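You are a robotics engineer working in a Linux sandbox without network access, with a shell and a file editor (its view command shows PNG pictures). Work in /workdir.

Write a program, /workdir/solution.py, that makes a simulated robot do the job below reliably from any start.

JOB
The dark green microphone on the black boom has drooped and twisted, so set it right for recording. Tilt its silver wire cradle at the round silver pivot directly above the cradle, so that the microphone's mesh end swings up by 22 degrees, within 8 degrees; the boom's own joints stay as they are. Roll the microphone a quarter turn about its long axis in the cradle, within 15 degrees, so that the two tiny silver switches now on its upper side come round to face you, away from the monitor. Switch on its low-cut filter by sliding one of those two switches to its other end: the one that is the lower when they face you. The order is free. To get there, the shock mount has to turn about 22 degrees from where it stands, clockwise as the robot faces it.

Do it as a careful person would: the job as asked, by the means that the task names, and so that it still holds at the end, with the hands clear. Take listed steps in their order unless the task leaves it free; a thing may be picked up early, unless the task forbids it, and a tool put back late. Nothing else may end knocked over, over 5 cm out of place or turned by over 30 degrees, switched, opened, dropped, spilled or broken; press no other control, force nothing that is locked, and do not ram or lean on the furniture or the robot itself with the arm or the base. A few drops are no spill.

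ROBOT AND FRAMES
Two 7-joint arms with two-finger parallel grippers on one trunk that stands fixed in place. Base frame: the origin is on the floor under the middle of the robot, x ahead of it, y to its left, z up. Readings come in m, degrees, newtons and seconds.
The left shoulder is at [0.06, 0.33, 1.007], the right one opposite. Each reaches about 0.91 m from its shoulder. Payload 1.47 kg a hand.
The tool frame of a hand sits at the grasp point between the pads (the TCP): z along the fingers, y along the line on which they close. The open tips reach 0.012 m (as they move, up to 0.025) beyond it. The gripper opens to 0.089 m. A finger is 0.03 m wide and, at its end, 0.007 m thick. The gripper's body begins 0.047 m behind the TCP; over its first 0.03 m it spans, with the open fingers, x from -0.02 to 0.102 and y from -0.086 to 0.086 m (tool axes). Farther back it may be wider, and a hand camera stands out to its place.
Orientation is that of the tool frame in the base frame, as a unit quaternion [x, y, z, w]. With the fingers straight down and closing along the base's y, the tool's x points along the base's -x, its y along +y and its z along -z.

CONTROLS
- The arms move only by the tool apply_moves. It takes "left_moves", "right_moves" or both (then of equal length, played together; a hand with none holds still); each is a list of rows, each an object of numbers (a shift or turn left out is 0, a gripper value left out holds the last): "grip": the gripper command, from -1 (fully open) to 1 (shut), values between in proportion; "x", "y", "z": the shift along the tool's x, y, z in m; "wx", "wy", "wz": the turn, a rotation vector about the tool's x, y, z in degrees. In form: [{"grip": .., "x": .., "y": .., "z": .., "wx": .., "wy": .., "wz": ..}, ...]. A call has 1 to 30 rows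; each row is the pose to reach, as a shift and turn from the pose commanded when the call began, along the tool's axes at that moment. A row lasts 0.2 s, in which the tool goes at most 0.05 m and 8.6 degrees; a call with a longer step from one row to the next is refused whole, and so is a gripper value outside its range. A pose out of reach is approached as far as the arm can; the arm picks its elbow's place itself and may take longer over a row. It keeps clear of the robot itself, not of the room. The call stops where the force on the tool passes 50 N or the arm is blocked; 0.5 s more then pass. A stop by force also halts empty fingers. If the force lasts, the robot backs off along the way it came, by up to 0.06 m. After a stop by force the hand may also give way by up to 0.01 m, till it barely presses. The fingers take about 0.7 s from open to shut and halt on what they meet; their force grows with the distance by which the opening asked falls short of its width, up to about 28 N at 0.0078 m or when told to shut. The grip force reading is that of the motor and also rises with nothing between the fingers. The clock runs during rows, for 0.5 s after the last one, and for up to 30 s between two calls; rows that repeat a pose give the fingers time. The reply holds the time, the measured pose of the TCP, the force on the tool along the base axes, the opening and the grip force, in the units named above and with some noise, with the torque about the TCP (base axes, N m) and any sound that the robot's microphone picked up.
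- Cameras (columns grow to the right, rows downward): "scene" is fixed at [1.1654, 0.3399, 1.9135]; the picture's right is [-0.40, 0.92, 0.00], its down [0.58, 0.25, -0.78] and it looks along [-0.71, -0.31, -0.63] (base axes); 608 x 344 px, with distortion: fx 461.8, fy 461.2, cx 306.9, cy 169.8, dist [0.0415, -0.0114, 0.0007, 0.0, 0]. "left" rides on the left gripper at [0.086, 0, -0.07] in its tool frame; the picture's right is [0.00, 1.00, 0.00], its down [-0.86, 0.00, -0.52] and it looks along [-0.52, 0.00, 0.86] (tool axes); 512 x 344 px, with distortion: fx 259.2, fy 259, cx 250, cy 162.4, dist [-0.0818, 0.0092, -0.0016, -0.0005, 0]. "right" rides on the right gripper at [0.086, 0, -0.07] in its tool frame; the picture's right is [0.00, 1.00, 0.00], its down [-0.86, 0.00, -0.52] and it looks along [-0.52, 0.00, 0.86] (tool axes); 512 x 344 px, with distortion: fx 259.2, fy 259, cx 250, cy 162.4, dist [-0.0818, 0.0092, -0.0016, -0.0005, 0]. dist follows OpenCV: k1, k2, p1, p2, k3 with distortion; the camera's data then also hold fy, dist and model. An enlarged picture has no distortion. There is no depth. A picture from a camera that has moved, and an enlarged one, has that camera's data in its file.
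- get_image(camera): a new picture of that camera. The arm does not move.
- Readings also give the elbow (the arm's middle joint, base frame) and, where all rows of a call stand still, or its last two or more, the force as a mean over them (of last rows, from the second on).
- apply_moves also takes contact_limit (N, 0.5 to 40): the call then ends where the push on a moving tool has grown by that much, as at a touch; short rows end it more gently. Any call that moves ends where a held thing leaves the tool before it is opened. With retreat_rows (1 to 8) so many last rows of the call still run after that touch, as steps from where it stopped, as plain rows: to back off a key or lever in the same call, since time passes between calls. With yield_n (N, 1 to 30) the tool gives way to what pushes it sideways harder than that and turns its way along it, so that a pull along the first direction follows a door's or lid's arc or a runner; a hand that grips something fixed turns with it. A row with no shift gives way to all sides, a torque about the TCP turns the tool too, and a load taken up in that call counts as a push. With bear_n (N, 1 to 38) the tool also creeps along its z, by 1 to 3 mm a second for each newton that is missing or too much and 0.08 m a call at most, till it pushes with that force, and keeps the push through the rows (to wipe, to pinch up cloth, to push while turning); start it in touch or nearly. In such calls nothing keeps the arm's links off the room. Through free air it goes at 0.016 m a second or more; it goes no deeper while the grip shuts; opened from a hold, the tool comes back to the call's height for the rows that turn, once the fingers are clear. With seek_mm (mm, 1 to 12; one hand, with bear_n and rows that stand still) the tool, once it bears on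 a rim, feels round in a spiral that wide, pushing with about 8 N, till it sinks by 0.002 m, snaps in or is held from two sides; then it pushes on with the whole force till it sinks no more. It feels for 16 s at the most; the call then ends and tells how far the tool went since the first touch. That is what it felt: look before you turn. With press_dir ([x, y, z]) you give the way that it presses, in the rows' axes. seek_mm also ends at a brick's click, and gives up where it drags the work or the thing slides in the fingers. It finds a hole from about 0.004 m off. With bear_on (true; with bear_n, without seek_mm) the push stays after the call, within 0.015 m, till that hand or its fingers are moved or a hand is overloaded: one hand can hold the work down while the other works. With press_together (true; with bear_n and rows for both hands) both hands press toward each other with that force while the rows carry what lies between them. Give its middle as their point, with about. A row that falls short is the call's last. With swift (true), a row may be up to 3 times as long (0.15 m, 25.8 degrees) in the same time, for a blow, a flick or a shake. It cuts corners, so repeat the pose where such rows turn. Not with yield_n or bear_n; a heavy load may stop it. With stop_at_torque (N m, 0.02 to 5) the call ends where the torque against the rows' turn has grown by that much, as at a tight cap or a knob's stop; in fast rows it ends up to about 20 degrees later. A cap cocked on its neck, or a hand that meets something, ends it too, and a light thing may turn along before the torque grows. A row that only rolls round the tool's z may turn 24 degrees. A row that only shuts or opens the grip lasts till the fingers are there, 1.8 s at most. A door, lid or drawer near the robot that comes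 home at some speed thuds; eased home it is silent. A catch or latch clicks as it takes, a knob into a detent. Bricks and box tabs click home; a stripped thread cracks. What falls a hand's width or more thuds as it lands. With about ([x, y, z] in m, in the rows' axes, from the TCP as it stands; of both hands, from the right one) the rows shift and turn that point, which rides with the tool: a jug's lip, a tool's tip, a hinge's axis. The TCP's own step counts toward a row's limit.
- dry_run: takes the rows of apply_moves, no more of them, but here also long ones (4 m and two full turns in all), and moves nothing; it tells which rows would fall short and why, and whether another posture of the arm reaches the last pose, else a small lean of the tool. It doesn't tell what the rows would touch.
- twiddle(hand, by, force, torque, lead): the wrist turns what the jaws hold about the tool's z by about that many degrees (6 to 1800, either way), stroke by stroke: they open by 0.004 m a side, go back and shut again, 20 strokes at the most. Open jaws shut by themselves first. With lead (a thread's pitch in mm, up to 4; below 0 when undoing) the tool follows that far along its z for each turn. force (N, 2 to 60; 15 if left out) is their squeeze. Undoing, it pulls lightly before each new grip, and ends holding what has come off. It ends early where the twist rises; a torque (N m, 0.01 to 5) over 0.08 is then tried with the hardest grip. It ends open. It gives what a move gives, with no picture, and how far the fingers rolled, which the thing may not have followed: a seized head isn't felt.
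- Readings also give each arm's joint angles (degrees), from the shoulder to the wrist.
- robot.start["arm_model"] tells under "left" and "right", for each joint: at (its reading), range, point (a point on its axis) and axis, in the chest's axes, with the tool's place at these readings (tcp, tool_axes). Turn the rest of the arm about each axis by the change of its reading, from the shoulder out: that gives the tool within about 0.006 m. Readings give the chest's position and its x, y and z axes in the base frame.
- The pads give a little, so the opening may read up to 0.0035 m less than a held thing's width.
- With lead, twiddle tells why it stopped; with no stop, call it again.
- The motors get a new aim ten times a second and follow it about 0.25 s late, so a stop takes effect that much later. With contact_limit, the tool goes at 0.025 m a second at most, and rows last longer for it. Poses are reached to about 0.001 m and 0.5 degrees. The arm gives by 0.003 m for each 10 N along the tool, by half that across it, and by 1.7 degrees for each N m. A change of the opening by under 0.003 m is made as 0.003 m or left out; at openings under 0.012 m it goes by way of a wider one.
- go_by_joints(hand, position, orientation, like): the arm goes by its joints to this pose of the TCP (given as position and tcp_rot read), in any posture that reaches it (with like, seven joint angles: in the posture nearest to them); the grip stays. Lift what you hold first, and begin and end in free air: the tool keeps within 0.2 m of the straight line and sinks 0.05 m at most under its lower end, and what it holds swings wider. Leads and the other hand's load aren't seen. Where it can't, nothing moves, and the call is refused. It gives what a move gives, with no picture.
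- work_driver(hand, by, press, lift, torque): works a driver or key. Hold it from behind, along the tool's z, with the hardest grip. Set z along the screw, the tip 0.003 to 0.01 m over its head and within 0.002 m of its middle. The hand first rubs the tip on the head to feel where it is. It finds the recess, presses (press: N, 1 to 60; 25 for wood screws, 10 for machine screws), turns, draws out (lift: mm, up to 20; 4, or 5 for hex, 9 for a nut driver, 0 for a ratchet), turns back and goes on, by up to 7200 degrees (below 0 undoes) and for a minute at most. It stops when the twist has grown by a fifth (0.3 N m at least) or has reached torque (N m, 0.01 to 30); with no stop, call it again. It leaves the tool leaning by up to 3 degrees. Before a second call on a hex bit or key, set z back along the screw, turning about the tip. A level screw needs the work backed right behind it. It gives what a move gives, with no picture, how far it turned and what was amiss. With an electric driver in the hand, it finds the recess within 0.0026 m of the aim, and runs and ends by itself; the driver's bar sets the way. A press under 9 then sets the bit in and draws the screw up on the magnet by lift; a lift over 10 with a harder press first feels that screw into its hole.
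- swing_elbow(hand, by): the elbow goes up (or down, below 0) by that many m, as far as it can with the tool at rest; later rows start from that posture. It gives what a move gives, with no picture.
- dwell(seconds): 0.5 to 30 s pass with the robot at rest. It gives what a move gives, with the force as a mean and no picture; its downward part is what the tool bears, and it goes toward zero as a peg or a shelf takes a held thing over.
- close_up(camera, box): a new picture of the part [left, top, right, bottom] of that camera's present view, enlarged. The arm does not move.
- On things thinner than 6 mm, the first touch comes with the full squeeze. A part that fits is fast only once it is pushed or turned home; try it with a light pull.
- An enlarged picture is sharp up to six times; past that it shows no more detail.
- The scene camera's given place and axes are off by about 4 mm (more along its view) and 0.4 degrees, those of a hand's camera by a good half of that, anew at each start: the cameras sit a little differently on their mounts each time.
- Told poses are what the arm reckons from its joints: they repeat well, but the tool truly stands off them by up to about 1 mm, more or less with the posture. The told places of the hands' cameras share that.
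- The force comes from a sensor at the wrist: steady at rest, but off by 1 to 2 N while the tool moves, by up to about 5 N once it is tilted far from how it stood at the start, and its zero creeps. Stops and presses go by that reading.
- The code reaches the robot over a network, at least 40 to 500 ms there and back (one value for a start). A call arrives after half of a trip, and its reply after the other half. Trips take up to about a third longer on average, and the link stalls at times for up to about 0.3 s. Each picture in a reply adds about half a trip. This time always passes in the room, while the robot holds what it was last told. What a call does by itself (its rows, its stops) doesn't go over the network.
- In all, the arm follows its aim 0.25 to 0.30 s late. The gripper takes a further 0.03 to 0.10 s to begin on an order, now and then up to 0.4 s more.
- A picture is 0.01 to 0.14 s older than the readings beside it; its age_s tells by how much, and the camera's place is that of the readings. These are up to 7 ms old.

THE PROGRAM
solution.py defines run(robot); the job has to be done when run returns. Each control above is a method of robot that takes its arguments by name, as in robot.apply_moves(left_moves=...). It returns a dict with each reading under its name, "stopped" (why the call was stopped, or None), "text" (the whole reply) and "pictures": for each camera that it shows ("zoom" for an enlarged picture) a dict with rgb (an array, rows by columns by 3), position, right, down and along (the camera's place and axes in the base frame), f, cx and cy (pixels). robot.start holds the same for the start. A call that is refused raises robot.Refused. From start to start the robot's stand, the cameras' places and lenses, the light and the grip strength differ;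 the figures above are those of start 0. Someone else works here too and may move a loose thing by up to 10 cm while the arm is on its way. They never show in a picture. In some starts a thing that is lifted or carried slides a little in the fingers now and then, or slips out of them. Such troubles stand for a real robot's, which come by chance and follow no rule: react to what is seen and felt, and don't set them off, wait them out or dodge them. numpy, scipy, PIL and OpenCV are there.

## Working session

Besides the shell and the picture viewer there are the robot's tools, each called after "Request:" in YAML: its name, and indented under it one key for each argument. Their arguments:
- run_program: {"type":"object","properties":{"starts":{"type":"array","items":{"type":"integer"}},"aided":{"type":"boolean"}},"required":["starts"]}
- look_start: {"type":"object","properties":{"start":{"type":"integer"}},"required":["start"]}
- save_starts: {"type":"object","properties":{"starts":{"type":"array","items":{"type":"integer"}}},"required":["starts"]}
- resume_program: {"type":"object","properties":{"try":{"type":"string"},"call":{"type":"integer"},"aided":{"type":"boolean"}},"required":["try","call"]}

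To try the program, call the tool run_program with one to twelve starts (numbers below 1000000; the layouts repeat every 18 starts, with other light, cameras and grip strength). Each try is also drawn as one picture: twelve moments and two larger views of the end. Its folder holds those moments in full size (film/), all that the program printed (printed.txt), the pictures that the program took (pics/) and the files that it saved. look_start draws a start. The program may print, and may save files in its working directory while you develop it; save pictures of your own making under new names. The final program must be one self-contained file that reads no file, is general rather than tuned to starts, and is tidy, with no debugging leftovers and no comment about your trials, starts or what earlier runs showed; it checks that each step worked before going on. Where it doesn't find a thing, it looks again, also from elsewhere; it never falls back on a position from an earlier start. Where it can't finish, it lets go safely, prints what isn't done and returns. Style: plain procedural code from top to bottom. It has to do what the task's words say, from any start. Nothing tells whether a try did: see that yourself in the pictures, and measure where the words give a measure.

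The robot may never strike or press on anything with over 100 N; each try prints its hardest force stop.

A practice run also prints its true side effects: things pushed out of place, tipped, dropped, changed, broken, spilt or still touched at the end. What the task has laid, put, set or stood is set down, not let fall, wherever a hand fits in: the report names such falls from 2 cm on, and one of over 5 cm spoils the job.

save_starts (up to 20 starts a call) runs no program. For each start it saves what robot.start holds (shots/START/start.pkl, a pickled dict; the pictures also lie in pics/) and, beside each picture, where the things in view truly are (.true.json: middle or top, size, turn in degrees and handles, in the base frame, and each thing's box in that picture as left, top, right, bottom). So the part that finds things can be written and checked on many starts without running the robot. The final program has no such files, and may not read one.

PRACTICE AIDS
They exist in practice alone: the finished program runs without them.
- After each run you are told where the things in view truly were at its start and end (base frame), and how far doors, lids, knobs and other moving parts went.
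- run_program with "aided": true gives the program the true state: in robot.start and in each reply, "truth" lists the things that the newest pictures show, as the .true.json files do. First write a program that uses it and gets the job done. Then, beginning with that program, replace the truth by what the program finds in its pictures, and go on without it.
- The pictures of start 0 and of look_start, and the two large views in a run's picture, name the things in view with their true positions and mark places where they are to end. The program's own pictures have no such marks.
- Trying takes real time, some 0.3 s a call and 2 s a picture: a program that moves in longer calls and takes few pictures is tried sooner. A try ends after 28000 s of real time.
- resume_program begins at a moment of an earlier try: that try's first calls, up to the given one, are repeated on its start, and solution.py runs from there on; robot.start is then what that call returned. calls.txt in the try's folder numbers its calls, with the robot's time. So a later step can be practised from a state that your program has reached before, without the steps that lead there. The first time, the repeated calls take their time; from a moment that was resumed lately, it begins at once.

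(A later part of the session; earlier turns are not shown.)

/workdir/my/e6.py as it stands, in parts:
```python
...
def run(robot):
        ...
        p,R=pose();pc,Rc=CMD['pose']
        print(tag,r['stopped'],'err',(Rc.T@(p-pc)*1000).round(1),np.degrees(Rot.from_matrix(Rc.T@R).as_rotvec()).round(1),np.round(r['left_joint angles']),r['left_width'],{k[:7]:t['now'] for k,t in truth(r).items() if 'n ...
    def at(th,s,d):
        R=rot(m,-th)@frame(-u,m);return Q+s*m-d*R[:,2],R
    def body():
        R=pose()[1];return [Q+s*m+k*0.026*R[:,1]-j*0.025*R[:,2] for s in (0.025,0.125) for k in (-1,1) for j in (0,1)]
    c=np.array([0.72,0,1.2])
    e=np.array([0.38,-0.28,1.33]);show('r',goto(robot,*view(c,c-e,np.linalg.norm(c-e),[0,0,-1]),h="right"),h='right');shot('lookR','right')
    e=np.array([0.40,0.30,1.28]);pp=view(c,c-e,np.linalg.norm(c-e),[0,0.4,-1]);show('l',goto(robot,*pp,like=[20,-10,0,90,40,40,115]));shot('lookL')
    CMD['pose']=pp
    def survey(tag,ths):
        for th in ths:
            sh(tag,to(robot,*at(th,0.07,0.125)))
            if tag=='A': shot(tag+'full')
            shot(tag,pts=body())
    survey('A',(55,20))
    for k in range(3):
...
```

View /workdir/my/a.png

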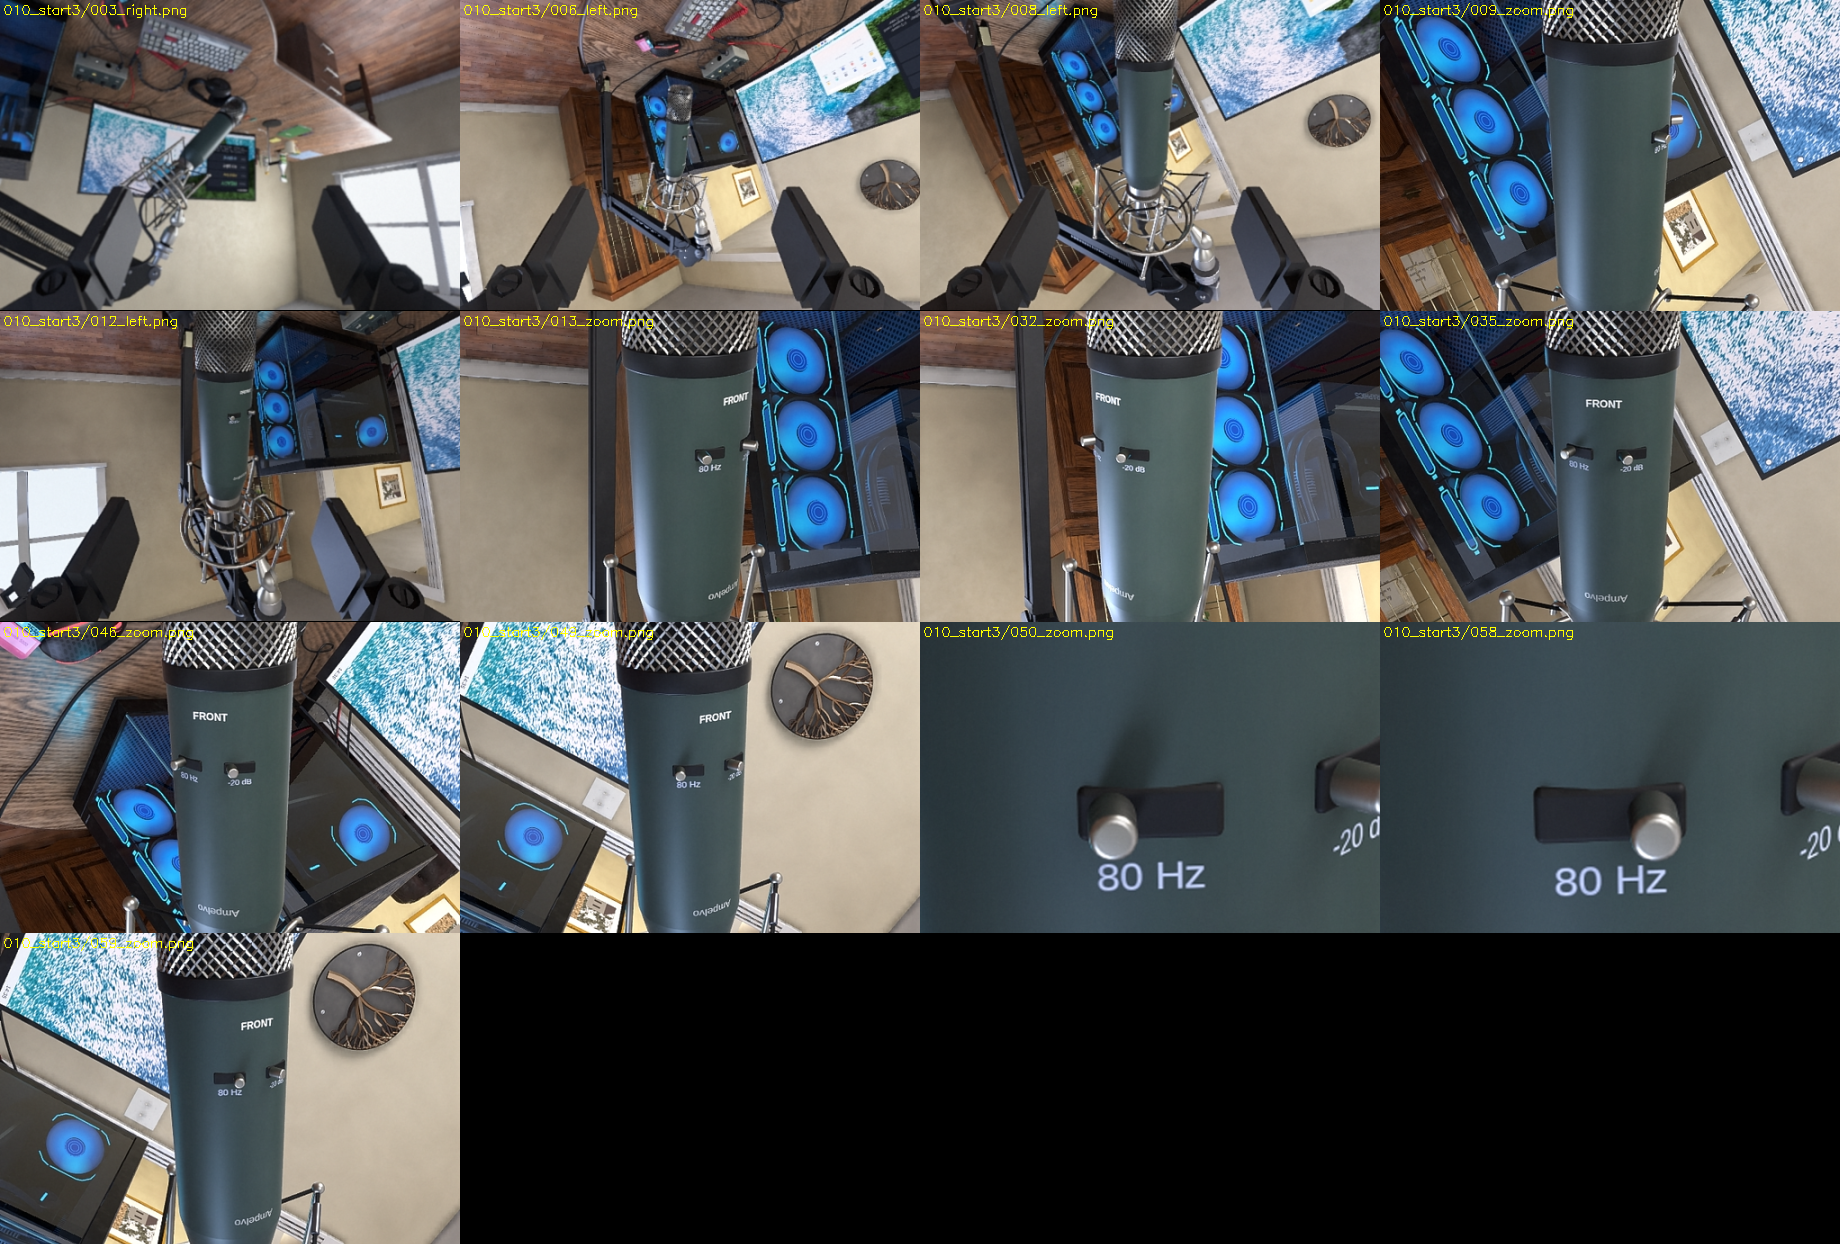

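```bash
cd /workdir/my; sed -i 's/like=\[20,-10,0,90,40,40,115\]/like=[100,20,-80,110,50,50,105]/' e6.py; cat base.py e6.py > ../solution.py
```

```text
(no output)
```

Request:
run_program:
  starts: [1,2,4,5,6,7,8,11,13,14,15,16]
  aided: true

```text
start 1: the program ran to its end; ended at 85 s after 47 calls; force stops 0; side effects: none; picture: runs/011_start1/film.png
truly, at the start (base frame, m): shock mount middle [0.705, -0.145, 1.276], turned to 22.0 degrees (shut -25.0, open 25.0); microphone middle [0.678, -0.066, 1.165], turned to 90.0 degrees (shut -90.0, open 90.0); upper boom arm middle [0.748, -0.353, 1.348], turned to 0.0 degrees (shut -40.0, open 60.0); microphone cable middle [0.723, -0.203, 1.386]
truly, at the end (base frame, m): shock mount middle [0.707, -0.12, 1.273], turned to 1.9 degrees (shut -25.0, open 25.0); microphone middle [0.682, -0.007, 1.196], turned to 2.3 degrees (shut -90.0, open 90.0); low cut switch middle [0.658, -0.013, 1.199], slid to -0.003 (shut -0.003, open 0.003); pad switch middle [0.665, -0.002, 1.214], slid to -0.003 (shut -0.003, open 0.003); boom head middle [0.746, -0.138, 1.392], turned to -0.4 degrees (shut -25.0, open 25.0); microphone cable middle [0.726, -0.203, 1.374]; upper boom arm middle [0.75, -0.352, 1.349], turned to 0.3 degrees (shut -40.0, open 60.0)
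truly, parts that move: shock mount turns from -25 (shut) to 25 (open) degrees: 22 at the start, 1.8 to 22.1 on the way, 1.9 at the end; microphone turns from -90 (shut) to 90 (open) degrees: 90 at the start, 0.7 to 90 on the way, 2.3 at the end; upper boom arm turns from -40 (shut) to 60 (open) degrees: 0 at the start, 0 to 0.3 on the way, 0.3 at the end; boom head turns from -25 (shut) to 25 (open) degrees: -0 at the start, -0.4 to -0 on the way, -0.4 at the end; low cut switch slides from -3 (shut) to 3 (open) mm: -3 at the start, -3 to -3 on the way, -3 at the end; pad switch slides from -3 (shut) to 3 (open) mm: -3 at the start, -3 to -3 on the way, -3 at the end; lower boom arm turns from -50 (shut) to 45 (open) degrees: 0 at the start, -0.1 to 0 on the way, -0.1 at the end; function key slides from 0 (shut) to 4 (open) mm: -0 at the start, -0 to -0 on the way, -0 at the end
0.0, 'menu ke': -0.0, 'second ': -0.0} False
tilt None err [-1.8 -2.4  1.2] [ 0.2  0.1 -1.5] [-108.  -24.  128.   77.   11.   38.  138.] 0.0459 {'shock m': 1.9, 'microph': 3.7, 'low cut': -0.003, 'pad swi': -0.003, 'boom he': -0.2, 'upper b': 0.3} False
relax None err [-1.2 -2.2  1.2] [ 0.3  0.4 -0.5] [-107.  -23.  129.   79.   12.   35.  138.] 0.0452 {'shock m': 1.8, 'microph': 3.3, 'low cut': -0.003, 'pad swi': -0.003, 'boom he': -0.2, 'upper b': 0.3} False
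open None err [ 0.1  0.3 -0.3] [ 0.2  0.1 -0.3] [-107.  -23.  128.   80.   12.   35.  137.] 0.0887 {'shock m': 1.8, 'microph': 3.2, 'low cut': -0.003, 'pad swi': -0.003, 'boom he': -0.2, 'upper b': 0.3} False
out None err [0.4 0.4 0.3] [ 0.   0.1 -0.3] [-94. -13. 120.  85.   1.  38. 144.] 0.0887 {'shock m': 1.8, 'microph': 3.2, 'low cut': -0.003, 'pad swi': -0.003, 'boom he': -0.2, 'upper b': 0.3} False
C None err [ 0.4  0.6 -0.1] [-0.2 -0.  -0.2] [-79.   4. 116.  89. -22.  46. 156.] 0.0887 {'shock m': 1.8, 'microph': 3.2, 'low cut': -0.003, 'pad swi': -0.003, 'boom he': -0.2, 'upper b': 0.3} False
C None err [ 0.4 64.8 25.5] [32.4  0.  -0. ] [-100.    6.  140.   97.  -44.   40.  176.] 0.0887 {'shock m': 1.8, 'microph': 3.2, 'low cut': -0.003, 'pad swi': -0.003, 'boom he': -0.2, 'upper b': 0.3} False
shut None err [ 0.3 34.9  6.9] [32.5  0.2 -0. ] [-101.   -2.  134.  100.  -39.   29.  175.] 0.0 {'shock m': 1.8, 'microph': 3.2, 'low cut': -0.003, 'pad swi': -0.003, 'boom he': -0.2, 'upper b': 0.3} False
down None err [ 0.4 25.   3.3] [32.5  0.2 -0. ] [-102.   -5.  133.   99.  -35.   26.  172.] 0.0 {'shock m': 1.9, 'microph': 2.3, 'low cut': -0.003, 'pad swi': -0.003, 'boom he': -0.4, 'upper b': 0.3} False
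push None err [-0.1 23.3  9.4] [32.5  0.2 -0. ] [-102.   -6.  133.   98.  -32.   26.  169.] 0.0 {'shock m': 1.9, 'microph': 2.3, 'low cut': -0.003, 'pad swi': -0.003, 'boom he': -0.4, 'upper b': 0.3} False
off None err [-0.3 30.8 10. ] [32.5  0.1 -0. ] [-100.   -3.  132.   99.  -36.   28.  172.] 0.0 {'shock m': 1.9, 'microph': 2.3, 'low cut': -0.003, 'pad swi': -0.003, 'boom he': -0.4, 'upper b': 0.3} False
back None err [ 0.3 45.4 19. ] [32.5  0.1 -0. ] [-97.  -1. 132.  95. -37.  34. 172.] 0.0 {'shock m': 1.9, 'microph': 2.3, 'low cut': -0.003, 'pad swi': -0.003, 'boom he': -0.4, 'upper b': 0.3} False
back None err [ 0.1 63.9 24.3] [32.4 -0.1 -0.1] [-94.   6. 135.  97. -45.  40. 176.] 0.0887 {'shock m': 1.9, 'microph': 2.3, 'low cut': -0.003, 'pad swi': -0.003, 'boom he': -0.4, 'upper b': 0.3} False

start 2: the program ran to its end; ended at 74 s after 47 calls; force stops 0; side effects: none; picture: runs/011_start2/film.png
truly, at the start (base frame, m): shock mount middle [0.705, -0.095, 1.276], turned to 22.0 degrees (shut -25.0, open 25.0); microphone middle [0.678, -0.016, 1.165], turned to 90.0 degrees (shut -90.0, open 90.0); upper boom arm middle [0.748, -0.303, 1.348], turned to 0.0 degrees (shut -40.0, open 60.0)
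truly, at the end (base frame, m): shock mount middle [0.701, -0.069, 1.273], turned to 1.0 degrees (shut -25.0, open 25.0); microphone middle [0.674, 0.045, 1.198], turned to 2.7 degrees (shut -90.0, open 90.0); low cut switch middle [0.65, 0.041, 1.205], slid to 0.0014 (shut -0.003, open 0.003); pad switch middle [0.657, 0.049, 1.216], slid to -0.003 (shut -0.003, open 0.003); microphone cable middle [0.721, -0.153, 1.373]; boom head middle [0.74, -0.088, 1.392], turned to -0.3 degrees (shut -25.0, open 25.0); upper boom arm middle [0.748, -0.302, 1.349], turned to 0.3 degrees (shut -40.0, open 60.0); microphone cable middle [0.751, -0.525, 1.25]
truly, parts that move: shock mount turns from -25 (shut) to 25 (open) degrees: 22 at the start, 0.9 to 22 on the way, 1 at the end; microphone turns from -90 (shut) to 90 (open) degrees: 90 at the start, 1.7 to 90 on the way, 2.7 at the end; upper boom arm turns from -40 (shut) to 60 (open) degrees: 0 at the start, 0 to 0.3 on the way, 0.3 at the end; boom head turns from -25 (shut) to 25 (open) degrees: -0 at the start, -0.3 to -0 on the way, -0.3 at the end; low cut switch slides from -3 (shut) to 3 (open) mm: -3 at the start, -3 to 1.4 on the way, 1.4 at the end; pad switch slides from -3 (shut) to 3 (open) mm: -3 at the start, -3 to -3 on the way, -3 at the end; lower boom arm turns from -50 (shut) to 45 (open) degrees: 0 at the start, -0.1 to 0 on the way, -0.1 at the end; function key slides from 0 (shut) to 4 (open) mm: -0 at the start, -0 to -0 on the way, -0 at the end
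-0.3, 'upper b': 0.1, 'lower b': -0.1, 'functio': -0.0, 'menu ke': -0.0, 'alt gra': -0.0, 'second ': -0.0} False
tilt None err [-1.6 -1.3  0.7] [ 0.6  0.1 -1.7] [ 19.  12.  12.  85. -20.  36. 152.] 0.0456 {'shock m': 1.0, 'microph': 4.0, 'low cut': -0.003, 'pad swi': -0.003, 'boom he': -0.3, 'upper b': 0.3} False
relax None err [-1.  -1.6  0.5] [ 0.2 -0.  -0.1] [ 18.  11.  12.  87. -19.  33. 152.] 0.0452 {'shock m': 0.9, 'microph': 2.6, 'low cut': -0.003, 'pad swi': -0.003, 'boom he': -0.3, 'upper b': 0.3} False
open None err [0.1 0.5 0.2] [ 0.1  0.2 -0.3] [ 18.  11.  12.  87. -19.  33. 152.] 0.0887 {'shock m': 0.9, 'microph': 2.7, 'low cut': -0.003, 'pad swi': -0.003, 'boom he': -0.3, 'upper b': 0.3} False
out None err [ 0.4 -0.2 -0.2] [-0.1  0.  -0.2] [ 18.   2.  12.  92. -16.  36. 150.] 0.0887 {'shock m': 0.9, 'microph': 2.7, 'low cut': -0.003, 'pad swi': -0.003, 'boom he': -0.3, 'upper b': 0.3} False
C None err [-0.  -0.1 -0.8] [-0.   0.1 -0.1] [ 17.  -7.  11.  95.  -8.  43. 143.] 0.0887 {'shock m': 0.9, 'microph': 2.7, 'low cut': -0.003, 'pad swi': -0.003, 'boom he': -0.3, 'upper b': 0.3} False
C None err [0.9 0.1 0. ] [-0.2  0.2  0. ] [-54. -62.  71. 124.   1.   6. 176.] 0.0887 {'shock m': 0.9, 'microph': 2.7, 'low cut': -0.003, 'pad swi': -0.003, 'boom he': -0.3, 'upper b': 0.3} False
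shut None err [0.8 0.  0.4] [-0.2  0.2  0. ] [-66. -63.  79. 120.  15.  -1. 166.] 0.0 {'shock m': 0.9, 'microph': 2.7, 'low cut': -0.003, 'pad swi': -0.003, 'boom he': -0.3, 'upper b': 0.3} False
down None err [-0.1  0.   0.6] [-0.2  0.2  0. ] [-70. -63.  82. 117.  19.  -1. 163.] 0.0 {'shock m': 0.9, 'microph': 2.7, 'low cut': -0.003, 'pad swi': -0.003, 'boom he': -0.3, 'upper b': 0.3} False
push None err [ 0.6 -0.2 -0. ] [-0.2  0.2  0. ] [-70. -62.  81. 117.  25.  -1. 156.] 0.0 {'shock m': 1.0, 'microph': 2.7, 'low cut': 0.0014, 'pad swi': -0.003, 'boom he': -0.3, 'upper b': 0.3} False
off None err [0.5 0.  0.1] [-0.1  0.2  0.2] [-68. -63.  80. 119.  26.  -0. 156.] 0.0 {'shock m': 1.0, 'microph': 2.7, 'low cut': 0.0014, 'pad swi': -0.003, 'boom he': -0.3, 'upper b': 0.3} False
back None err [-0.  -0.2 -0.2] [-0.2  0.2  0. ] [-63. -66.  76. 118.  28.   6. 155.] 0.0 {'shock m': 1.0, 'microph': 2.7, 'low cut': 0.0014, 'pad swi': -0.003, 'boom he': -0.3, 'upper b': 0.3} False
back None err [0.7 0.  0.2] [-0.1  0.   0.1] [-57. -69.  73. 122.  28.   8. 154.] 0.0887 {'shock m': 1.0, 'microph': 2.7, 'low cut': 0.0014, 'pad swi': -0.003, 'boom he': -0.3, 'upper b': 0.3} False

start 4: the program ran to its end; ended at 81 s after 47 calls; force stops 0; side effects: none; picture: runs/011_start4/film.png
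truly, at the start (base frame, m): shock mount middle [0.705, -0.145, 1.276], turned to 22.0 degrees (shut -25.0, open 25.0); microphone middle [0.678, -0.066, 1.165], turned to 90.0 degrees (shut -90.0, open 90.0); upper boom arm middle [0.748, -0.353, 1.348], turned to 0.0 degrees (shut -40.0, open 60.0); microphone cable middle [0.723, -0.203, 1.386]
truly, at the end (base frame, m): shock mount middle [0.707, -0.12, 1.273], turned to 1.5 degrees (shut -25.0, open 25.0); microphone middle [0.682, -0.007, 1.196], turned to 0.5 degrees (shut -90.0, open 90.0); low cut switch middle [0.657, -0.013, 1.198], slid to -0.003 (shut -0.003, open 0.003); pad switch middle [0.664, -0.002, 1.214], slid to -0.003 (shut -0.003, open 0.003); boom head middle [0.746, -0.138, 1.391], turned to -0.5 degrees (shut -25.0, open 25.0); microphone cable middle [0.725, -0.203, 1.373]; upper boom arm middle [0.75, -0.352, 1.349], turned to 0.3 degrees (shut -40.0, open 60.0)
truly, parts that move: shock mount turns from -25 (shut) to 25 (open) degrees: 22 at the start, 1.4 to 22.1 on the way, 1.5 at the end; microphone turns from -90 (shut) to 90 (open) degrees: 90 at the start, 0.5 to 90 on the way, 0.5 at the end; upper boom arm turns from -40 (shut) to 60 (open) degrees: 0 at the start, 0 to 0.3 on the way, 0.3 at the end; boom head turns from -25 (shut) to 25 (open) degrees: -0 at the start, -0.5 to -0 on the way, -0.5 at the end; low cut switch slides from -3 (shut) to 3 (open) mm: -3 at the start, -3 to -3 on the way, -3 at the end; pad switch slides from -3 (shut) to 3 (open) mm: -3 at the start, -3 to -3 on the way, -3 at the end; lower boom arm turns from -50 (shut) to 45 (open) degrees: 0 at the start, 0 to 0 on the way, -0 at the end; function key slides from 0 (shut) to 4 (open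) mm: -0 at the start, -0 to -0 on the way, -0 at the end
0.0, 'alt gra': -0.0, 'menu ke': -0.0, 'second ': -0.0} False
tilt None err [-1.4 -1.4  1. ] [ 0.3  0.  -2.1] [-108.  -24.  128.   77.   12.   38.  138.] 0.0456 {'shock m': 1.5, 'microph': 3.0, 'low cut': -0.003, 'pad swi': -0.003, 'boom he': -0.3, 'upper b': 0.3} False
relax None err [-0.1 -1.5  1.1] [ 0.2  0.4 -0.3] [-107.  -23.  128.   79.   12.   35.  138.] 0.0452 {'shock m': 1.4, 'microph': 2.1, 'low cut': -0.003, 'pad swi': -0.003, 'boom he': -0.3, 'upper b': 0.3} False
open None err [0.3 0.3 0.2] [-0.  -0.  -0.2] [-107.  -23.  128.   80.   12.   34.  137.] 0.0888 {'shock m': 1.4, 'microph': 2.0, 'low cut': -0.003, 'pad swi': -0.003, 'boom he': -0.3, 'upper b': 0.3} False
out None err [-0.1 -0.3 -0. ] [-0.  -0.  -0.2] [-95. -13. 122.  86.  -1.  37. 145.] 0.0888 {'shock m': 1.4, 'microph': 2.0, 'low cut': -0.003, 'pad swi': -0.003, 'boom he': -0.3, 'upper b': 0.3} False
C None err [0.3 0.2 0.3] [-0.1 -0.1 -0.1] [-82.   4. 119.  89. -21.  46. 155.] 0.0888 {'shock m': 1.4, 'microph': 2.0, 'low cut': -0.003, 'pad swi': -0.003, 'boom he': -0.3, 'upper b': 0.3} False
C None err [-0.1 64.6 25.4] [32.5  0.1 -0.2] [-99.   6. 139.  97. -44.  40. 176.] 0.0888 {'shock m': 1.4, 'microph': 2.0, 'low cut': -0.003, 'pad swi': -0.003, 'boom he': -0.3, 'upper b': 0.3} False
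shut None err [ 0.5 34.6  7.2] [32.7  0.3 -0.1] [-100.   -2.  133.  100.  -39.   29.  174.] 0.0 {'shock m': 1.4, 'microph': 2.0, 'low cut': -0.003, 'pad swi': -0.003, 'boom he': -0.3, 'upper b': 0.3} False
down None err [ 0.1 24.9  3.7] [32.7  0.3 -0.1] [-101.   -6.  132.   99.  -34.   26.  171.] 0.0 {'shock m': 1.5, 'microph': 0.5, 'low cut': -0.003, 'pad swi': -0.003, 'boom he': -0.5, 'upper b': 0.3} False
push None err [ 0.3 23.3  9. ] [32.8  0.2 -0.1] [-102.   -6.  132.   98.  -31.   26.  169.] 0.0 {'shock m': 1.5, 'microph': 0.5, 'low cut': -0.003, 'pad swi': -0.003, 'boom he': -0.5, 'upper b': 0.3} False
off None err [ 0.3 30.9  9.6] [32.7  0.3 -0.1] [-99.  -3. 131.  99. -36.  28. 172.] 0.0 {'shock m': 1.5, 'microph': 0.5, 'low cut': -0.003, 'pad swi': -0.003, 'boom he': -0.5, 'upper b': 0.3} False
back None err [ 0.2 45.1 19.1] [32.8  0.2 -0.1] [-96.  -1. 132.  95. -36.  34. 171.] 0.0 {'shock m': 1.5, 'microph': 0.5, 'low cut': -0.003, 'pad swi': -0.003, 'boom he': -0.5, 'upper b': 0.3} False
back None err [ 0.7 64.6 24.9] [32.4  0.   0.1] [-93.   6. 134.  97. -45.  41. 176.] 0.0888 {'shock m': 1.5, 'microph': 0.5, 'low cut': -0.003, 'pad swi': -0.003, 'boom he': -0.5, 'upper b': 0.3} False

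start 5: the program ran to its end; ended at 91 s after 47 calls; force stops 0; side effects: none; picture: runs/011_start5/film.png
truly, at the start (base frame, m): shock mount middle [0.705, -0.095, 1.276], turned to 22.0 degrees (shut -25.0, open 25.0); microphone middle [0.678, -0.016, 1.165], turned to 90.0 degrees (shut -90.0, open 90.0); upper boom arm middle [0.748, -0.303, 1.348], turned to 0.0 degrees (shut -40.0, open 60.0)
truly, at the end (base frame, m): shock mount middle [0.702, -0.07, 1.274], turned to 1.7 degrees (shut -25.0, open 25.0); microphone middle [0.675, 0.043, 1.198], turned to 3.5 degrees (shut -90.0, open 90.0); low cut switch middle [0.651, 0.04, 1.206], slid to 0.003 (shut -0.003, open 0.003); pad switch middle [0.658, 0.048, 1.216], slid to -0.003 (shut -0.003, open 0.003); microphone cable middle [0.721, -0.153, 1.374]; boom head middle [0.741, -0.088, 1.393], turned to -0.3 degrees (shut -25.0, open 25.0); upper boom arm middle [0.748, -0.302, 1.35], turned to 0.4 degrees (shut -40.0, open 60.0)
truly, parts that move: shock mount turns from -25 (shut) to 25 (open) degrees: 22 at the start, 1.7 to 22 on the way, 1.7 at the end; microphone turns from -90 (shut) to 90 (open) degrees: 90 at the start, 1.3 to 90 on the way, 3.5 at the end; upper boom arm turns from -40 (shut) to 60 (open) degrees: 0 at the start, 0 to 0.4 on the way, 0.4 at the end; boom head turns from -25 (shut) to 25 (open) degrees: -0 at the start, -0.3 to -0 on the way, -0.3 at the end; low cut switch slides from -3 (shut) to 3 (open) mm: -3 at the start, -3 to 3 on the way, 3 at the end; pad switch slides from -3 (shut) to 3 (open) mm: -3 at the start, -3 to -3 on the way, -3 at the end; lower boom arm turns from -50 (shut) to 45 (open) degrees: 0 at the start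, -0.1 to 0 on the way, -0.1 at the end; function key slides from 0 (shut) to 4 (open) mm: -0 at the start, -0 to -0 on the way, -0 at the end
he': -0.3, 'upper b': 0.2, 'lower b': -0.1, 'functio': -0.0, 'menu ke': -0.0, 'alt gra': -0.0, 'second ': -0.0} False
tilt None err [-2.6 -2.3  0.8] [ 0.3 -0.1 -1.9] [ 18.  12.  12.  85. -21.  36. 152.] 0.0456 {'shock m': 1.7, 'microph': 4.4, 'low cut': -0.003, 'pad swi': -0.003, 'boom he': -0.3, 'upper b': 0.4} False
relax None err [-1.8 -2.   1. ] [ 0.2  0.3 -0.3] [ 18.  11.  12.  87. -20.  33. 152.] 0.0452 {'shock m': 1.7, 'microph': 3.5, 'low cut': -0.003, 'pad swi': -0.003, 'boom he': -0.3, 'upper b': 0.4} False
open None err [-1.4 -1.6  1.1] [-0.   0.1 -0.1] [ 18.  11.  12.  87. -20.  33. 152.] 0.0884 {'shock m': 1.7, 'microph': 3.5, 'low cut': -0.003, 'pad swi': -0.003, 'boom he': -0.3, 'upper b': 0.4} False
out None err [ 0.2  0.  -0.3] [-0.   0.1 -0.1] [ 17.   2.  13.  92. -16.  37. 150.] 0.0884 {'shock m': 1.7, 'microph': 3.5, 'low cut': -0.003, 'pad swi': -0.003, 'boom he': -0.3, 'upper b': 0.4} False
C None err [0.1 0.2 0.1] [-0.2 -0.  -0. ] [ 16.  -7.  12.  95.  -8.  43. 143.] 0.0884 {'shock m': 1.7, 'microph': 3.5, 'low cut': -0.003, 'pad swi': -0.003, 'boom he': -0.3, 'upper b': 0.4} False
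C None err [ 0.5 -0.1  0.3] [-0.1  0.2  0.1] [-54. -62.  71. 123.   1.   6. 175.] 0.0884 {'shock m': 1.7, 'microph': 3.5, 'low cut': -0.003, 'pad swi': -0.003, 'boom he': -0.3, 'upper b': 0.4} False
shut None err [0.2 0.1 0. ] [0.1 0.1 0.2] [-66. -62.  79. 120.  15.  -1. 166.] 0.0 {'shock m': 1.7, 'microph': 3.5, 'low cut': -0.003, 'pad swi': -0.003, 'boom he': -0.3, 'upper b': 0.4} False
down None err [-0.3 -0.1  0. ] [0.1 0.1 0.2] [-70. -63.  82. 117.  22.  -1. 160.] 0.0 {'shock m': 1.7, 'microph': 3.5, 'low cut': -0.003, 'pad swi': -0.003, 'boom he': -0.3, 'upper b': 0.4} False
push None err [-0.1 -0.1  0. ] [-0.   0.1  0. ] [-71. -63.  82. 116.  30.  -0. 152.] 0.0 {'shock m': 1.7, 'microph': 3.5, 'low cut': 0.003, 'pad swi': -0.003, 'boom he': -0.3, 'upper b': 0.4} True
off None err [-0.1 -0.1 -0. ] [-0.   0.1  0. ] [-68. -64.  81. 118.  31.   0. 152.] 0.0 {'shock m': 1.7, 'microph': 3.5, 'low cut': 0.003, 'pad swi': -0.003, 'boom he': -0.3, 'upper b': 0.4} False
back None err [ 0.1 -0.1 -0.2] [0.1 0.1 0.2] [-64. -66.  76. 117.  31.   6. 152.] 0.0 {'shock m': 1.7, 'microph': 3.5, 'low cut': 0.003, 'pad swi': -0.003, 'boom he': -0.3, 'upper b': 0.4} False
back None err [ 0.3 -0.   0.4] [ 0.1  0.  -0. ] [-57. -69.  73. 121.  31.   9. 152.] 0.0888 {'shock m': 1.7, 'microph': 3.5, 'low cut': 0.003, 'pad swi': -0.003, 'boom he': -0.3, 'upper b': 0.4} False

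start 6: the program ran to its end; ended at 73 s after 47 calls; force stops 0; side effects: none; picture: runs/011_start6/film.png
truly, at the start (base frame, m): shock mount middle [0.755, -0.095, 1.276], turned to 22.0 degrees (shut -25.0, open 25.0); microphone middle [0.728, -0.016, 1.165], turned to 90.0 degrees (shut -90.0, open 90.0)
truly, at the end (base frame, m): shock mount middle [0.753, -0.07, 1.274], turned to 1.9 degrees (shut -25.0, open 25.0); microphone middle [0.726, 0.043, 1.198], turned to 2.4 degrees (shut -90.0, open 90.0); low cut switch middle [0.702, 0.04, 1.205], slid to 0.003 (shut -0.003, open 0.003); pad switch middle [0.709, 0.047, 1.216], slid to -0.003 (shut -0.003, open 0.003); boom head middle [0.792, -0.089, 1.392], turned to -0.2 degrees (shut -25.0, open 25.0); microphone cable middle [0.772, -0.154, 1.374]; upper boom arm middle [0.798, -0.303, 1.349], turned to 0.4 degrees (shut -40.0, open 60.0)
truly, parts that move: shock mount turns from -25 (shut) to 25 (open) degrees: 22 at the start, 1.9 to 22 on the way, 1.9 at the end; microphone turns from -90 (shut) to 90 (open) degrees: 90 at the start, 0.5 to 90 on the way, 2.4 at the end; upper boom arm turns from -40 (shut) to 60 (open) degrees: 0 at the start, 0 to 0.4 on the way, 0.4 at the end; boom head turns from -25 (shut) to 25 (open) degrees: -0 at the start, -0.2 to -0 on the way, -0.2 at the end; low cut switch slides from -3 (shut) to 3 (open) mm: -3 at the start, -3 to 3 on the way, 3 at the end; pad switch slides from -3 (shut) to 3 (open) mm: -3 at the start, -3 to -3 on the way, -3 at the end; lower boom arm turns from -50 (shut) to 45 (open) degrees: 0 at the start, -0.1 to 0 on the way, -0.1 at the end; function key slides from 0 (shut) to 4 (open) mm: -0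 at the start, -0 to -0 on the way, -0 at the end
': 0.3, 'lower b': -0.1, 'functio': -0.0, 'alt gra': -0.0, 'menu ke': -0.0, 'second ': -0.0} False
tilt None err [-1.4 -2.1  1.9] [ 0.4  0.2 -1.8] [ 70.  37. -68.  69.  42.  45. 118.] 0.046 {'shock m': 1.9, 'microph': 3.4, 'low cut': -0.003, 'pad swi': -0.003, 'boom he': -0.1, 'upper b': 0.4} False
relax None err [-0.9 -2.4  1.6] [ 0.   0.4 -0.2] [ 71.  36. -68.  72.  43.  42. 117.] 0.0455 {'shock m': 1.9, 'microph': 2.1, 'low cut': -0.003, 'pad swi': -0.003, 'boom he': -0.1, 'upper b': 0.4} False
open None err [-0.6 -2.5  1.8] [ 0.   0.4 -0.3] [ 71.  36. -68.  72.  43.  42. 117.] 0.0888 {'shock m': 1.9, 'microph': 2.1, 'low cut': -0.003, 'pad swi': -0.003, 'boom he': -0.1, 'upper b': 0.4} False
out None err [ 0.  -0.2  0.2] [-0.1 -0.   0.2] [ 84.  28. -77.  79.  36.  43. 118.] 0.0888 {'shock m': 1.9, 'microph': 2.1, 'low cut': -0.003, 'pad swi': -0.003, 'boom he': -0.1, 'upper b': 0.4} False
C None err [1.  0.1 0.3] [-0.4  0.2 -0.1] [102.  20. -92.  84.  28.  47. 121.] 0.0888 {'shock m': 1.9, 'microph': 2.1, 'low cut': -0.003, 'pad swi': -0.003, 'boom he': -0.1, 'upper b': 0.4} False
C None err [0.4 0.3 0.4] [-0.  -0.3  0. ] [ 112.   68. -102.  114.   39.    6.  146.] 0.0888 {'shock m': 1.9, 'microph': 2.1, 'low cut': -0.003, 'pad swi': -0.003, 'boom he': -0.1, 'upper b': 0.4} False
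shut None err [-0.1 -0.5  0.2] [-0.2  0.1  0.1] [102.  66. -94. 108.  40.   1. 145.] 0.0 {'shock m': 1.9, 'microph': 2.1, 'low cut': -0.003, 'pad swi': -0.003, 'boom he': -0.1, 'upper b': 0.4} False
down None err [0.1 0.1 0.2] [-0.1  0.   0.1] [ 98.  65. -92. 105.  40.   0. 145.] 0.0 {'shock m': 1.9, 'microph': 2.1, 'low cut': -0.003, 'pad swi': -0.003, 'boom he': -0.1, 'upper b': 0.4} False
push None err [-0.4 -0.6 -0.4] [-0.1  0.   0.1] [ 98.  64. -93. 105.  40.   0. 144.] 0.0 {'shock m': 1.9, 'microph': 2.2, 'low cut': 0.003, 'pad swi': -0.003, 'boom he': -0.2, 'upper b': 0.4} True
off None err [-0.1 -0.1  0.5] [-0.2  0.1  0.1] [100.  65. -94. 107.  40.   1. 144.] 0.0 {'shock m': 1.9, 'microph': 2.4, 'low cut': 0.003, 'pad swi': -0.003, 'boom he': -0.2, 'upper b': 0.4} False
back None err [-0.1  0.1 -0.4] [-0.1  0.   0.1] [105.  67. -99. 108.  40.   6. 145.] 0.0 {'shock m': 1.9, 'microph': 2.4, 'low cut': 0.003, 'pad swi': -0.003, 'boom he': -0.2, 'upper b': 0.4} False
back None err [ 0.2  0.2 -0.1] [-0.1 -0.1  0. ] [ 112.   69. -102.  113.   41.    8.  145.] 0.0888 {'shock m': 1.9, 'microph': 2.4, 'low cut': 0.003, 'pad swi': -0.003, 'boom he': -0.2, 'upper b': 0.4} False

start 7: the program ran to its end; ended at 83 s after 47 calls; force stops 0; side effects: none; picture: runs/011_start7/film.png
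truly, at the start (base frame, m): shock mount middle [0.705, -0.145, 1.276], turned to 22.0 degrees (shut -25.0, open 25.0); microphone middle [0.678, -0.066, 1.165], turned to 90.0 degrees (shut -90.0, open 90.0); upper boom arm middle [0.748, -0.353, 1.348], turned to 0.0 degrees (shut -40.0, open 60.0); microphone cable middle [0.723, -0.203, 1.386]
truly, at the end (base frame, m): shock mount middle [0.709, -0.118, 1.273], turned to 1.7 degrees (shut -25.0, open 25.0); microphone middle [0.684, -0.004, 1.197], turned to 0.9 degrees (shut -90.0, open 90.0); low cut switch middle [0.659, -0.01, 1.199], slid to -0.003 (shut -0.003, open 0.003); pad switch middle [0.667, 0.001, 1.215], slid to -0.003 (shut -0.003, open 0.003); boom head middle [0.748, -0.137, 1.391], turned to -0.1 degrees (shut -25.0, open 25.0); microphone cable middle [0.727, -0.201, 1.373]; upper boom arm middle [0.75, -0.351, 1.349], turned to 0.3 degrees (shut -40.0, open 60.0)
truly, parts that move: shock mount turns from -25 (shut) to 25 (open) degrees: 22 at the start, 1.7 to 22 on the way, 1.7 at the end; microphone turns from -90 (shut) to 90 (open) degrees: 90 at the start, 0 to 90 on the way, 0.9 at the end; upper boom arm turns from -40 (shut) to 60 (open) degrees: 0 at the start, 0 to 0.3 on the way, 0.3 at the end; boom head turns from -25 (shut) to 25 (open) degrees: -0 at the start, -0.1 to -0 on the way, -0.1 at the end; low cut switch slides from -3 (shut) to 3 (open) mm: -3 at the start, -3 to -3 on the way, -3 at the end; pad switch slides from -3 (shut) to 3 (open) mm: -3 at the start, -3 to -3 on the way, -3 at the end; lower boom arm turns from -50 (shut) to 45 (open) degrees: 0 at the start, -0.2 to 0 on the way, -0.2 at the end; function key slides from 0 (shut) to 4 (open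) mm: -0 at the start, -0 to -0 on the way, -0 at the end
nd ': -0.0, 'slash k': -0.0, 'full st': -0.0} False
tilt None err [-1.3 -1.7  0.8] [ 0.3 -0.1 -2.1] [-108.  -24.  128.   77.   12.   38.  138.] 0.0456 {'shock m': 1.7, 'microph': 2.5, 'low cut': -0.003, 'pad swi': -0.003, 'boom he': -0.1, 'upper b': 0.3} False
relax None err [-0.6 -1.8  0.8] [ 0.1  0.2 -0.3] [-107.  -23.  128.   80.   12.   35.  137.] 0.0451 {'shock m': 1.7, 'microph': 1.4, 'low cut': -0.003, 'pad swi': -0.003, 'boom he': -0.0, 'upper b': 0.3} False
open None err [0.4 0.1 0.2] [-0.2 -0.2  0.1] [-107.  -23.  128.   80.   12.   34.  137.] 0.0888 {'shock m': 1.7, 'microph': 1.5, 'low cut': -0.003, 'pad swi': -0.003, 'boom he': -0.0, 'upper b': 0.3} False
out None err [ 0.7  0.3 -0.4] [-0.2 -0.2  0.1] [-95. -12. 122.  86.  -2.  37. 145.] 0.0888 {'shock m': 1.7, 'microph': 1.5, 'low cut': -0.003, 'pad swi': -0.003, 'boom he': -0.0, 'upper b': 0.3} False
C None err [ 0.3 -0.2 -0.2] [-0.2 -0.  -0. ] [-82.   4. 119.  89. -22.  46. 155.] 0.0888 {'shock m': 1.7, 'microph': 1.5, 'low cut': -0.003, 'pad swi': -0.003, 'boom he': -0.0, 'upper b': 0.3} False
C None err [ 0.4 64.9 25.1] [32.6  0.   0.1] [-99.   6. 140.  97. -44.  40. 175.] 0.0888 {'shock m': 1.7, 'microph': 1.5, 'low cut': -0.003, 'pad swi': -0.003, 'boom he': -0.0, 'upper b': 0.3} False
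shut None err [ 0.3 35.   7.7] [32.3 -0.   0. ] [-100.   -1.  133.  101.  -40.   28.  175.] 0.0 {'shock m': 1.7, 'microph': 1.5, 'low cut': -0.003, 'pad swi': -0.003, 'boom he': -0.0, 'upper b': 0.3} False
down None err [ 0.4 25.2  4.8] [32.4 -0.1 -0.1] [-101.   -5.  132.  100.  -35.   26.  172.] 0.0 {'shock m': 1.7, 'microph': 0.9, 'low cut': -0.003, 'pad swi': -0.003, 'boom he': -0.1, 'upper b': 0.3} False
push None err [-0.4 23.3 10.3] [32.3 -0.1  0. ] [-102.   -6.  132.   98.  -32.   26.  169.] 0.0 {'shock m': 1.7, 'microph': 0.9, 'low cut': -0.003, 'pad swi': -0.003, 'boom he': -0.1, 'upper b': 0.3} False
off None err [ 0.2 30.4 10.2] [32.3 -0.1  0. ] [-100.   -3.  131.  100.  -37.   28.  172.] 0.0 {'shock m': 1.7, 'microph': 0.9, 'low cut': -0.003, 'pad swi': -0.003, 'boom he': -0.1, 'upper b': 0.3} False
back None err [-0.  46.1 19.6] [32.3 -0.1 -0.1] [-96.  -1. 132.  96. -38.  34. 172.] 0.0 {'shock m': 1.7, 'microph': 0.9, 'low cut': -0.003, 'pad swi': -0.003, 'boom he': -0.1, 'upper b': 0.3} False
back None err [-0.5 64.6 25.5] [32.7  0.1  0.2] [-93.   6. 134.  97. -44.  41. 176.] 0.0888 {'shock m': 1.7, 'microph': 0.9, 'low cut': -0.003, 'pad swi': -0.003, 'boom he': -0.1, 'upper b': 0.3} False

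start 8: the program ran to its end; ended at 78 s after 47 calls; force stops 0; side effects: none; picture: runs/011_start8/film.png
truly, at the start (base frame, m): shock mount middle [0.705, -0.095, 1.276], turned to 22.0 degrees (shut -25.0, open 25.0); microphone middle [0.678, -0.016, 1.165], turned to 90.0 degrees (shut -90.0, open 90.0); upper boom arm middle [0.748, -0.303, 1.348], turned to 0.0 degrees (shut -40.0, open 60.0)
truly, at the end (base frame, m): shock mount middle [0.702, -0.071, 1.275], turned to 2.2 degrees (shut -25.0, open 25.0); microphone middle [0.674, 0.042, 1.198], turned to 0.9 degrees (shut -90.0, open 90.0); low cut switch middle [0.65, 0.038, 1.205], slid to 0.003 (shut -0.003, open 0.003); pad switch middle [0.657, 0.046, 1.215], slid to -0.003 (shut -0.003, open 0.003); microphone cable middle [0.721, -0.153, 1.375]; boom head middle [0.741, -0.088, 1.393], turned to -0.3 degrees (shut -25.0, open 25.0); upper boom arm middle [0.748, -0.302, 1.35], turned to 0.5 degrees (shut -40.0, open 60.0); microphone cable middle [0.751, -0.525, 1.25]
truly, parts that move: shock mount turns from -25 (shut) to 25 (open) degrees: 22 at the start, 2.2 to 22.1 on the way, 2.2 at the end; microphone turns from -90 (shut) to 90 (open) degrees: 90 at the start, -0.9 to 90 on the way, 0.9 at the end; upper boom arm turns from -40 (shut) to 60 (open) degrees: 0 at the start, 0 to 0.5 on the way, 0.5 at the end; boom head turns from -25 (shut) to 25 (open) degrees: -0 at the start, -0.3 to -0 on the way, -0.3 at the end; low cut switch slides from -3 (shut) to 3 (open) mm: -3 at the start, -3 to 3 on the way, 3 at the end; pad switch slides from -3 (shut) to 3 (open) mm: -3 at the start, -3 to -3 on the way, -3 at the end; lower boom arm turns from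 -50 (shut) to 45 (open) degrees: 0 at the start, -0.1 to 0 on the way, -0.1 at the end; function key slides from 0 (shut) to 4 (open) mm: -0 at the start, -0 to -0 on the way, -0 at the end
3, 'upper b': 0.2, 'lower b': -0.1, 'functio': -0.0, 'menu ke': -0.0, 'alt gra': -0.0, 'second ': -0.0} False
tilt None err [-2.4 -2.   0.9] [ 0.2 -0.2 -1.8] [ 15.  12.  16.  85. -22.  36. 153.] 0.046 {'shock m': 2.2, 'microph': 1.6, 'low cut': -0.003, 'pad swi': -0.003, 'boom he': -0.3, 'upper b': 0.5} False
relax None err [-1.4 -1.9  0.8] [ 0.3  0.1 -0.3] [ 14.  11.  16.  87. -20.  33. 152.] 0.0456 {'shock m': 2.2, 'microph': 0.8, 'low cut': -0.003, 'pad swi': -0.003, 'boom he': -0.3, 'upper b': 0.5} False
open None err [-1.1 -1.7  1. ] [ 0.2  0.2 -0.6] [ 14.  11.  16.  87. -20.  33. 153.] 0.0888 {'shock m': 2.2, 'microph': 0.8, 'low cut': -0.003, 'pad swi': -0.003, 'boom he': -0.3, 'upper b': 0.5} False
out None err [ 0.4 -0.1 -0.6] [-0.   0.2 -0.2] [ 14.   2.  16.  92. -16.  37. 150.] 0.0888 {'shock m': 2.2, 'microph': 0.8, 'low cut': -0.003, 'pad swi': -0.003, 'boom he': -0.3, 'upper b': 0.5} False
C None err [-0.5 -0.2 -0.1] [-0.1  0.2 -0. ] [ 13.  -7.  15.  95.  -8.  43. 143.] 0.0888 {'shock m': 2.2, 'microph': 0.8, 'low cut': -0.003, 'pad swi': -0.003, 'boom he': -0.3, 'upper b': 0.5} False
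C None err [ 0.4 -0.1  0.5] [ 0.1 -0.1  0.1] [-54. -62.  71. 124.   1.   6. 176.] 0.0888 {'shock m': 2.2, 'microph': 0.8, 'low cut': -0.003, 'pad swi': -0.003, 'boom he': -0.3, 'upper b': 0.5} False
shut None err [ 0.7  0.  -0. ] [ 0.1 -0.2 -0.2] [-66. -62.  79. 120.  11.  -1. 170.] 0.0 {'shock m': 2.2, 'microph': 0.8, 'low cut': -0.003, 'pad swi': -0.003, 'boom he': -0.3, 'upper b': 0.5} False
down None err [0.  0.1 0.4] [ 0.1 -0.2 -0.2] [-70. -62.  82. 117.  18.  -2. 164.] 0.0 {'shock m': 2.2, 'microph': 0.8, 'low cut': -0.003, 'pad swi': -0.003, 'boom he': -0.3, 'upper b': 0.5} False
push None err [ 0.3 -0.7  0.3] [ 0.2 -0.1 -0.2] [-70. -62.  82. 117.  25.  -1. 156.] 0.0 {'shock m': 2.2, 'microph': 0.9, 'low cut': 0.003, 'pad swi': -0.003, 'boom he': -0.3, 'upper b': 0.5} True
off None err [0.2 0.3 0. ] [ 0.1 -0.2 -0.2] [-68. -63.  80. 118.  26.  -1. 156.] 0.0 {'shock m': 2.2, 'microph': 0.9, 'low cut': 0.003, 'pad swi': -0.003, 'boom he': -0.3, 'upper b': 0.5} False
back None err [ 0.1  0.2 -0.1] [ 0.1 -0.1 -0.3] [-63. -66.  76. 118.  30.   6. 153.] 0.0 {'shock m': 2.2, 'microph': 0.9, 'low cut': 0.003, 'pad swi': -0.003, 'boom he': -0.3, 'upper b': 0.5} False
back None err [ 0.4 -0.2  0.1] [-0.1  0.  -0.2] [-57. -69.  73. 121.  31.   9. 153.] 0.0888 {'shock m': 2.2, 'microph': 0.9, 'low cut': 0.003, 'pad swi': -0.003, 'boom he': -0.3, 'upper b': 0.5} False

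start 11: the program ran to its end; ended at 73 s after 47 calls; force stops 0; side effects: none; picture: runs/011_start11/film.png
truly, at the start (base frame, m): shock mount middle [0.705, -0.095, 1.276], turned to 22.0 degrees (shut -25.0, open 25.0); microphone middle [0.678, -0.016, 1.165], turned to 90.0 degrees (shut -90.0, open 90.0); upper boom arm middle [0.748, -0.303, 1.348], turned to 0.0 degrees (shut -40.0, open 60.0)
truly, at the end (base frame, m): shock mount middle [0.702, -0.071, 1.275], turned to 1.9 degrees (shut -25.0, open 25.0); microphone middle [0.674, 0.042, 1.198], turned to 1.6 degrees (shut -90.0, open 90.0); low cut switch middle [0.651, 0.039, 1.206], slid to 0.003 (shut -0.003, open 0.003); pad switch middle [0.657, 0.047, 1.216], slid to -0.003 (shut -0.003, open 0.003); microphone cable middle [0.721, -0.154, 1.375]; boom head middle [0.741, -0.089, 1.393], turned to -0.2 degrees (shut -25.0, open 25.0); upper boom arm middle [0.748, -0.303, 1.35], turned to 0.5 degrees (shut -40.0, open 60.0)
truly, parts that move: shock mount turns from -25 (shut) to 25 (open) degrees: 22 at the start, 1.8 to 22 on the way, 1.9 at the end; microphone turns from -90 (shut) to 90 (open) degrees: 90 at the start, -0.1 to 90 on the way, 1.6 at the end; upper boom arm turns from -40 (shut) to 60 (open) degrees: 0 at the start, 0 to 0.5 on the way, 0.5 at the end; boom head turns from -25 (shut) to 25 (open) degrees: -0 at the start, -0.3 to -0 on the way, -0.2 at the end; low cut switch slides from -3 (shut) to 3 (open) mm: -3 at the start, -3 to 3 on the way, 3 at the end; pad switch slides from -3 (shut) to 3 (open) mm: -3 at the start, -3 to -3 on the way, -3 at the end; lower boom arm turns from -50 (shut) to 45 (open) degrees: 0 at the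 start, -0.1 to 0 on the way, -0.1 at the end; function key slides from 0 (shut) to 4 (open) mm: -0 at the start, -0 to -0 on the way, -0 at the end
3, 'upper b': 0.2, 'lower b': -0.1, 'functio': -0.0, 'alt gra': -0.0, 'menu ke': -0.0, 'second ': -0.0} False
tilt None err [-2.3 -1.8  0.5] [ 0.3 -0.1 -1.7] [ 18.  12.  12.  85. -21.  36. 152.] 0.046 {'shock m': 1.8, 'microph': 2.6, 'low cut': -0.003, 'pad swi': -0.003, 'boom he': -0.2, 'upper b': 0.5} False
relax None err [-1.7 -1.7  0.7] [ 0.   0.1 -0.3] [ 18.  11.  12.  87. -20.  33. 152.] 0.0456 {'shock m': 1.8, 'microph': 1.5, 'low cut': -0.003, 'pad swi': -0.003, 'boom he': -0.2, 'upper b': 0.5} False
open None err [-0.1 -0.1 -0.2] [0.  0.2 0.2] [ 18.  11.  12.  87. -20.  33. 152.] 0.0888 {'shock m': 1.8, 'microph': 1.5, 'low cut': -0.003, 'pad swi': -0.003, 'boom he': -0.2, 'upper b': 0.5} False
out None err [ 0.2  0.4 -0.1] [0.  0.2 0.2] [ 17.   2.  13.  92. -16.  37. 150.] 0.0888 {'shock m': 1.8, 'microph': 1.5, 'low cut': -0.003, 'pad swi': -0.003, 'boom he': -0.2, 'upper b': 0.5} False
C None err [ 0.6 -0.2  0. ] [-0.1 -0.1  0. ] [ 16.  -7.  11.  95.  -8.  42. 143.] 0.0888 {'shock m': 1.8, 'microph': 1.5, 'low cut': -0.003, 'pad swi': -0.003, 'boom he': -0.2, 'upper b': 0.5} False
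C None err [ 0.3 -0.4  0.6] [-0.   0.1  0. ] [-54. -62.  71. 123.   2.   6. 175.] 0.0888 {'shock m': 1.8, 'microph': 1.5, 'low cut': -0.003, 'pad swi': -0.003, 'boom he': -0.2, 'upper b': 0.5} False
shut None err [-0.4 -0.1  0.4] [ 0.2  0.1 -0.1] [-66. -62.  79. 120.  14.  -1. 167.] 0.0 {'shock m': 1.8, 'microph': 1.5, 'low cut': -0.003, 'pad swi': -0.003, 'boom he': -0.2, 'upper b': 0.5} False
down None err [ 0.2  0.3 -0.2] [ 0.2  0.1 -0.1] [-70. -62.  82. 117.  20.  -1. 161.] 0.0 {'shock m': 1.8, 'microph': 1.5, 'low cut': -0.003, 'pad swi': -0.003, 'boom he': -0.2, 'upper b': 0.5} False
push None err [ 0.1 -0.3  0. ] [ 0.2  0.1 -0.1] [-70. -62.  82. 116.  27.  -1. 154.] 0.0 {'shock m': 1.9, 'microph': 1.6, 'low cut': 0.003, 'pad swi': -0.003, 'boom he': -0.2, 'upper b': 0.5} True
off None err [ 0.3 -0.2  0.1] [ 0.2  0.1 -0.1] [-68. -64.  81. 118.  28.  -0. 154.] 0.0 {'shock m': 1.9, 'microph': 1.6, 'low cut': 0.003, 'pad swi': -0.003, 'boom he': -0.2, 'upper b': 0.5} False
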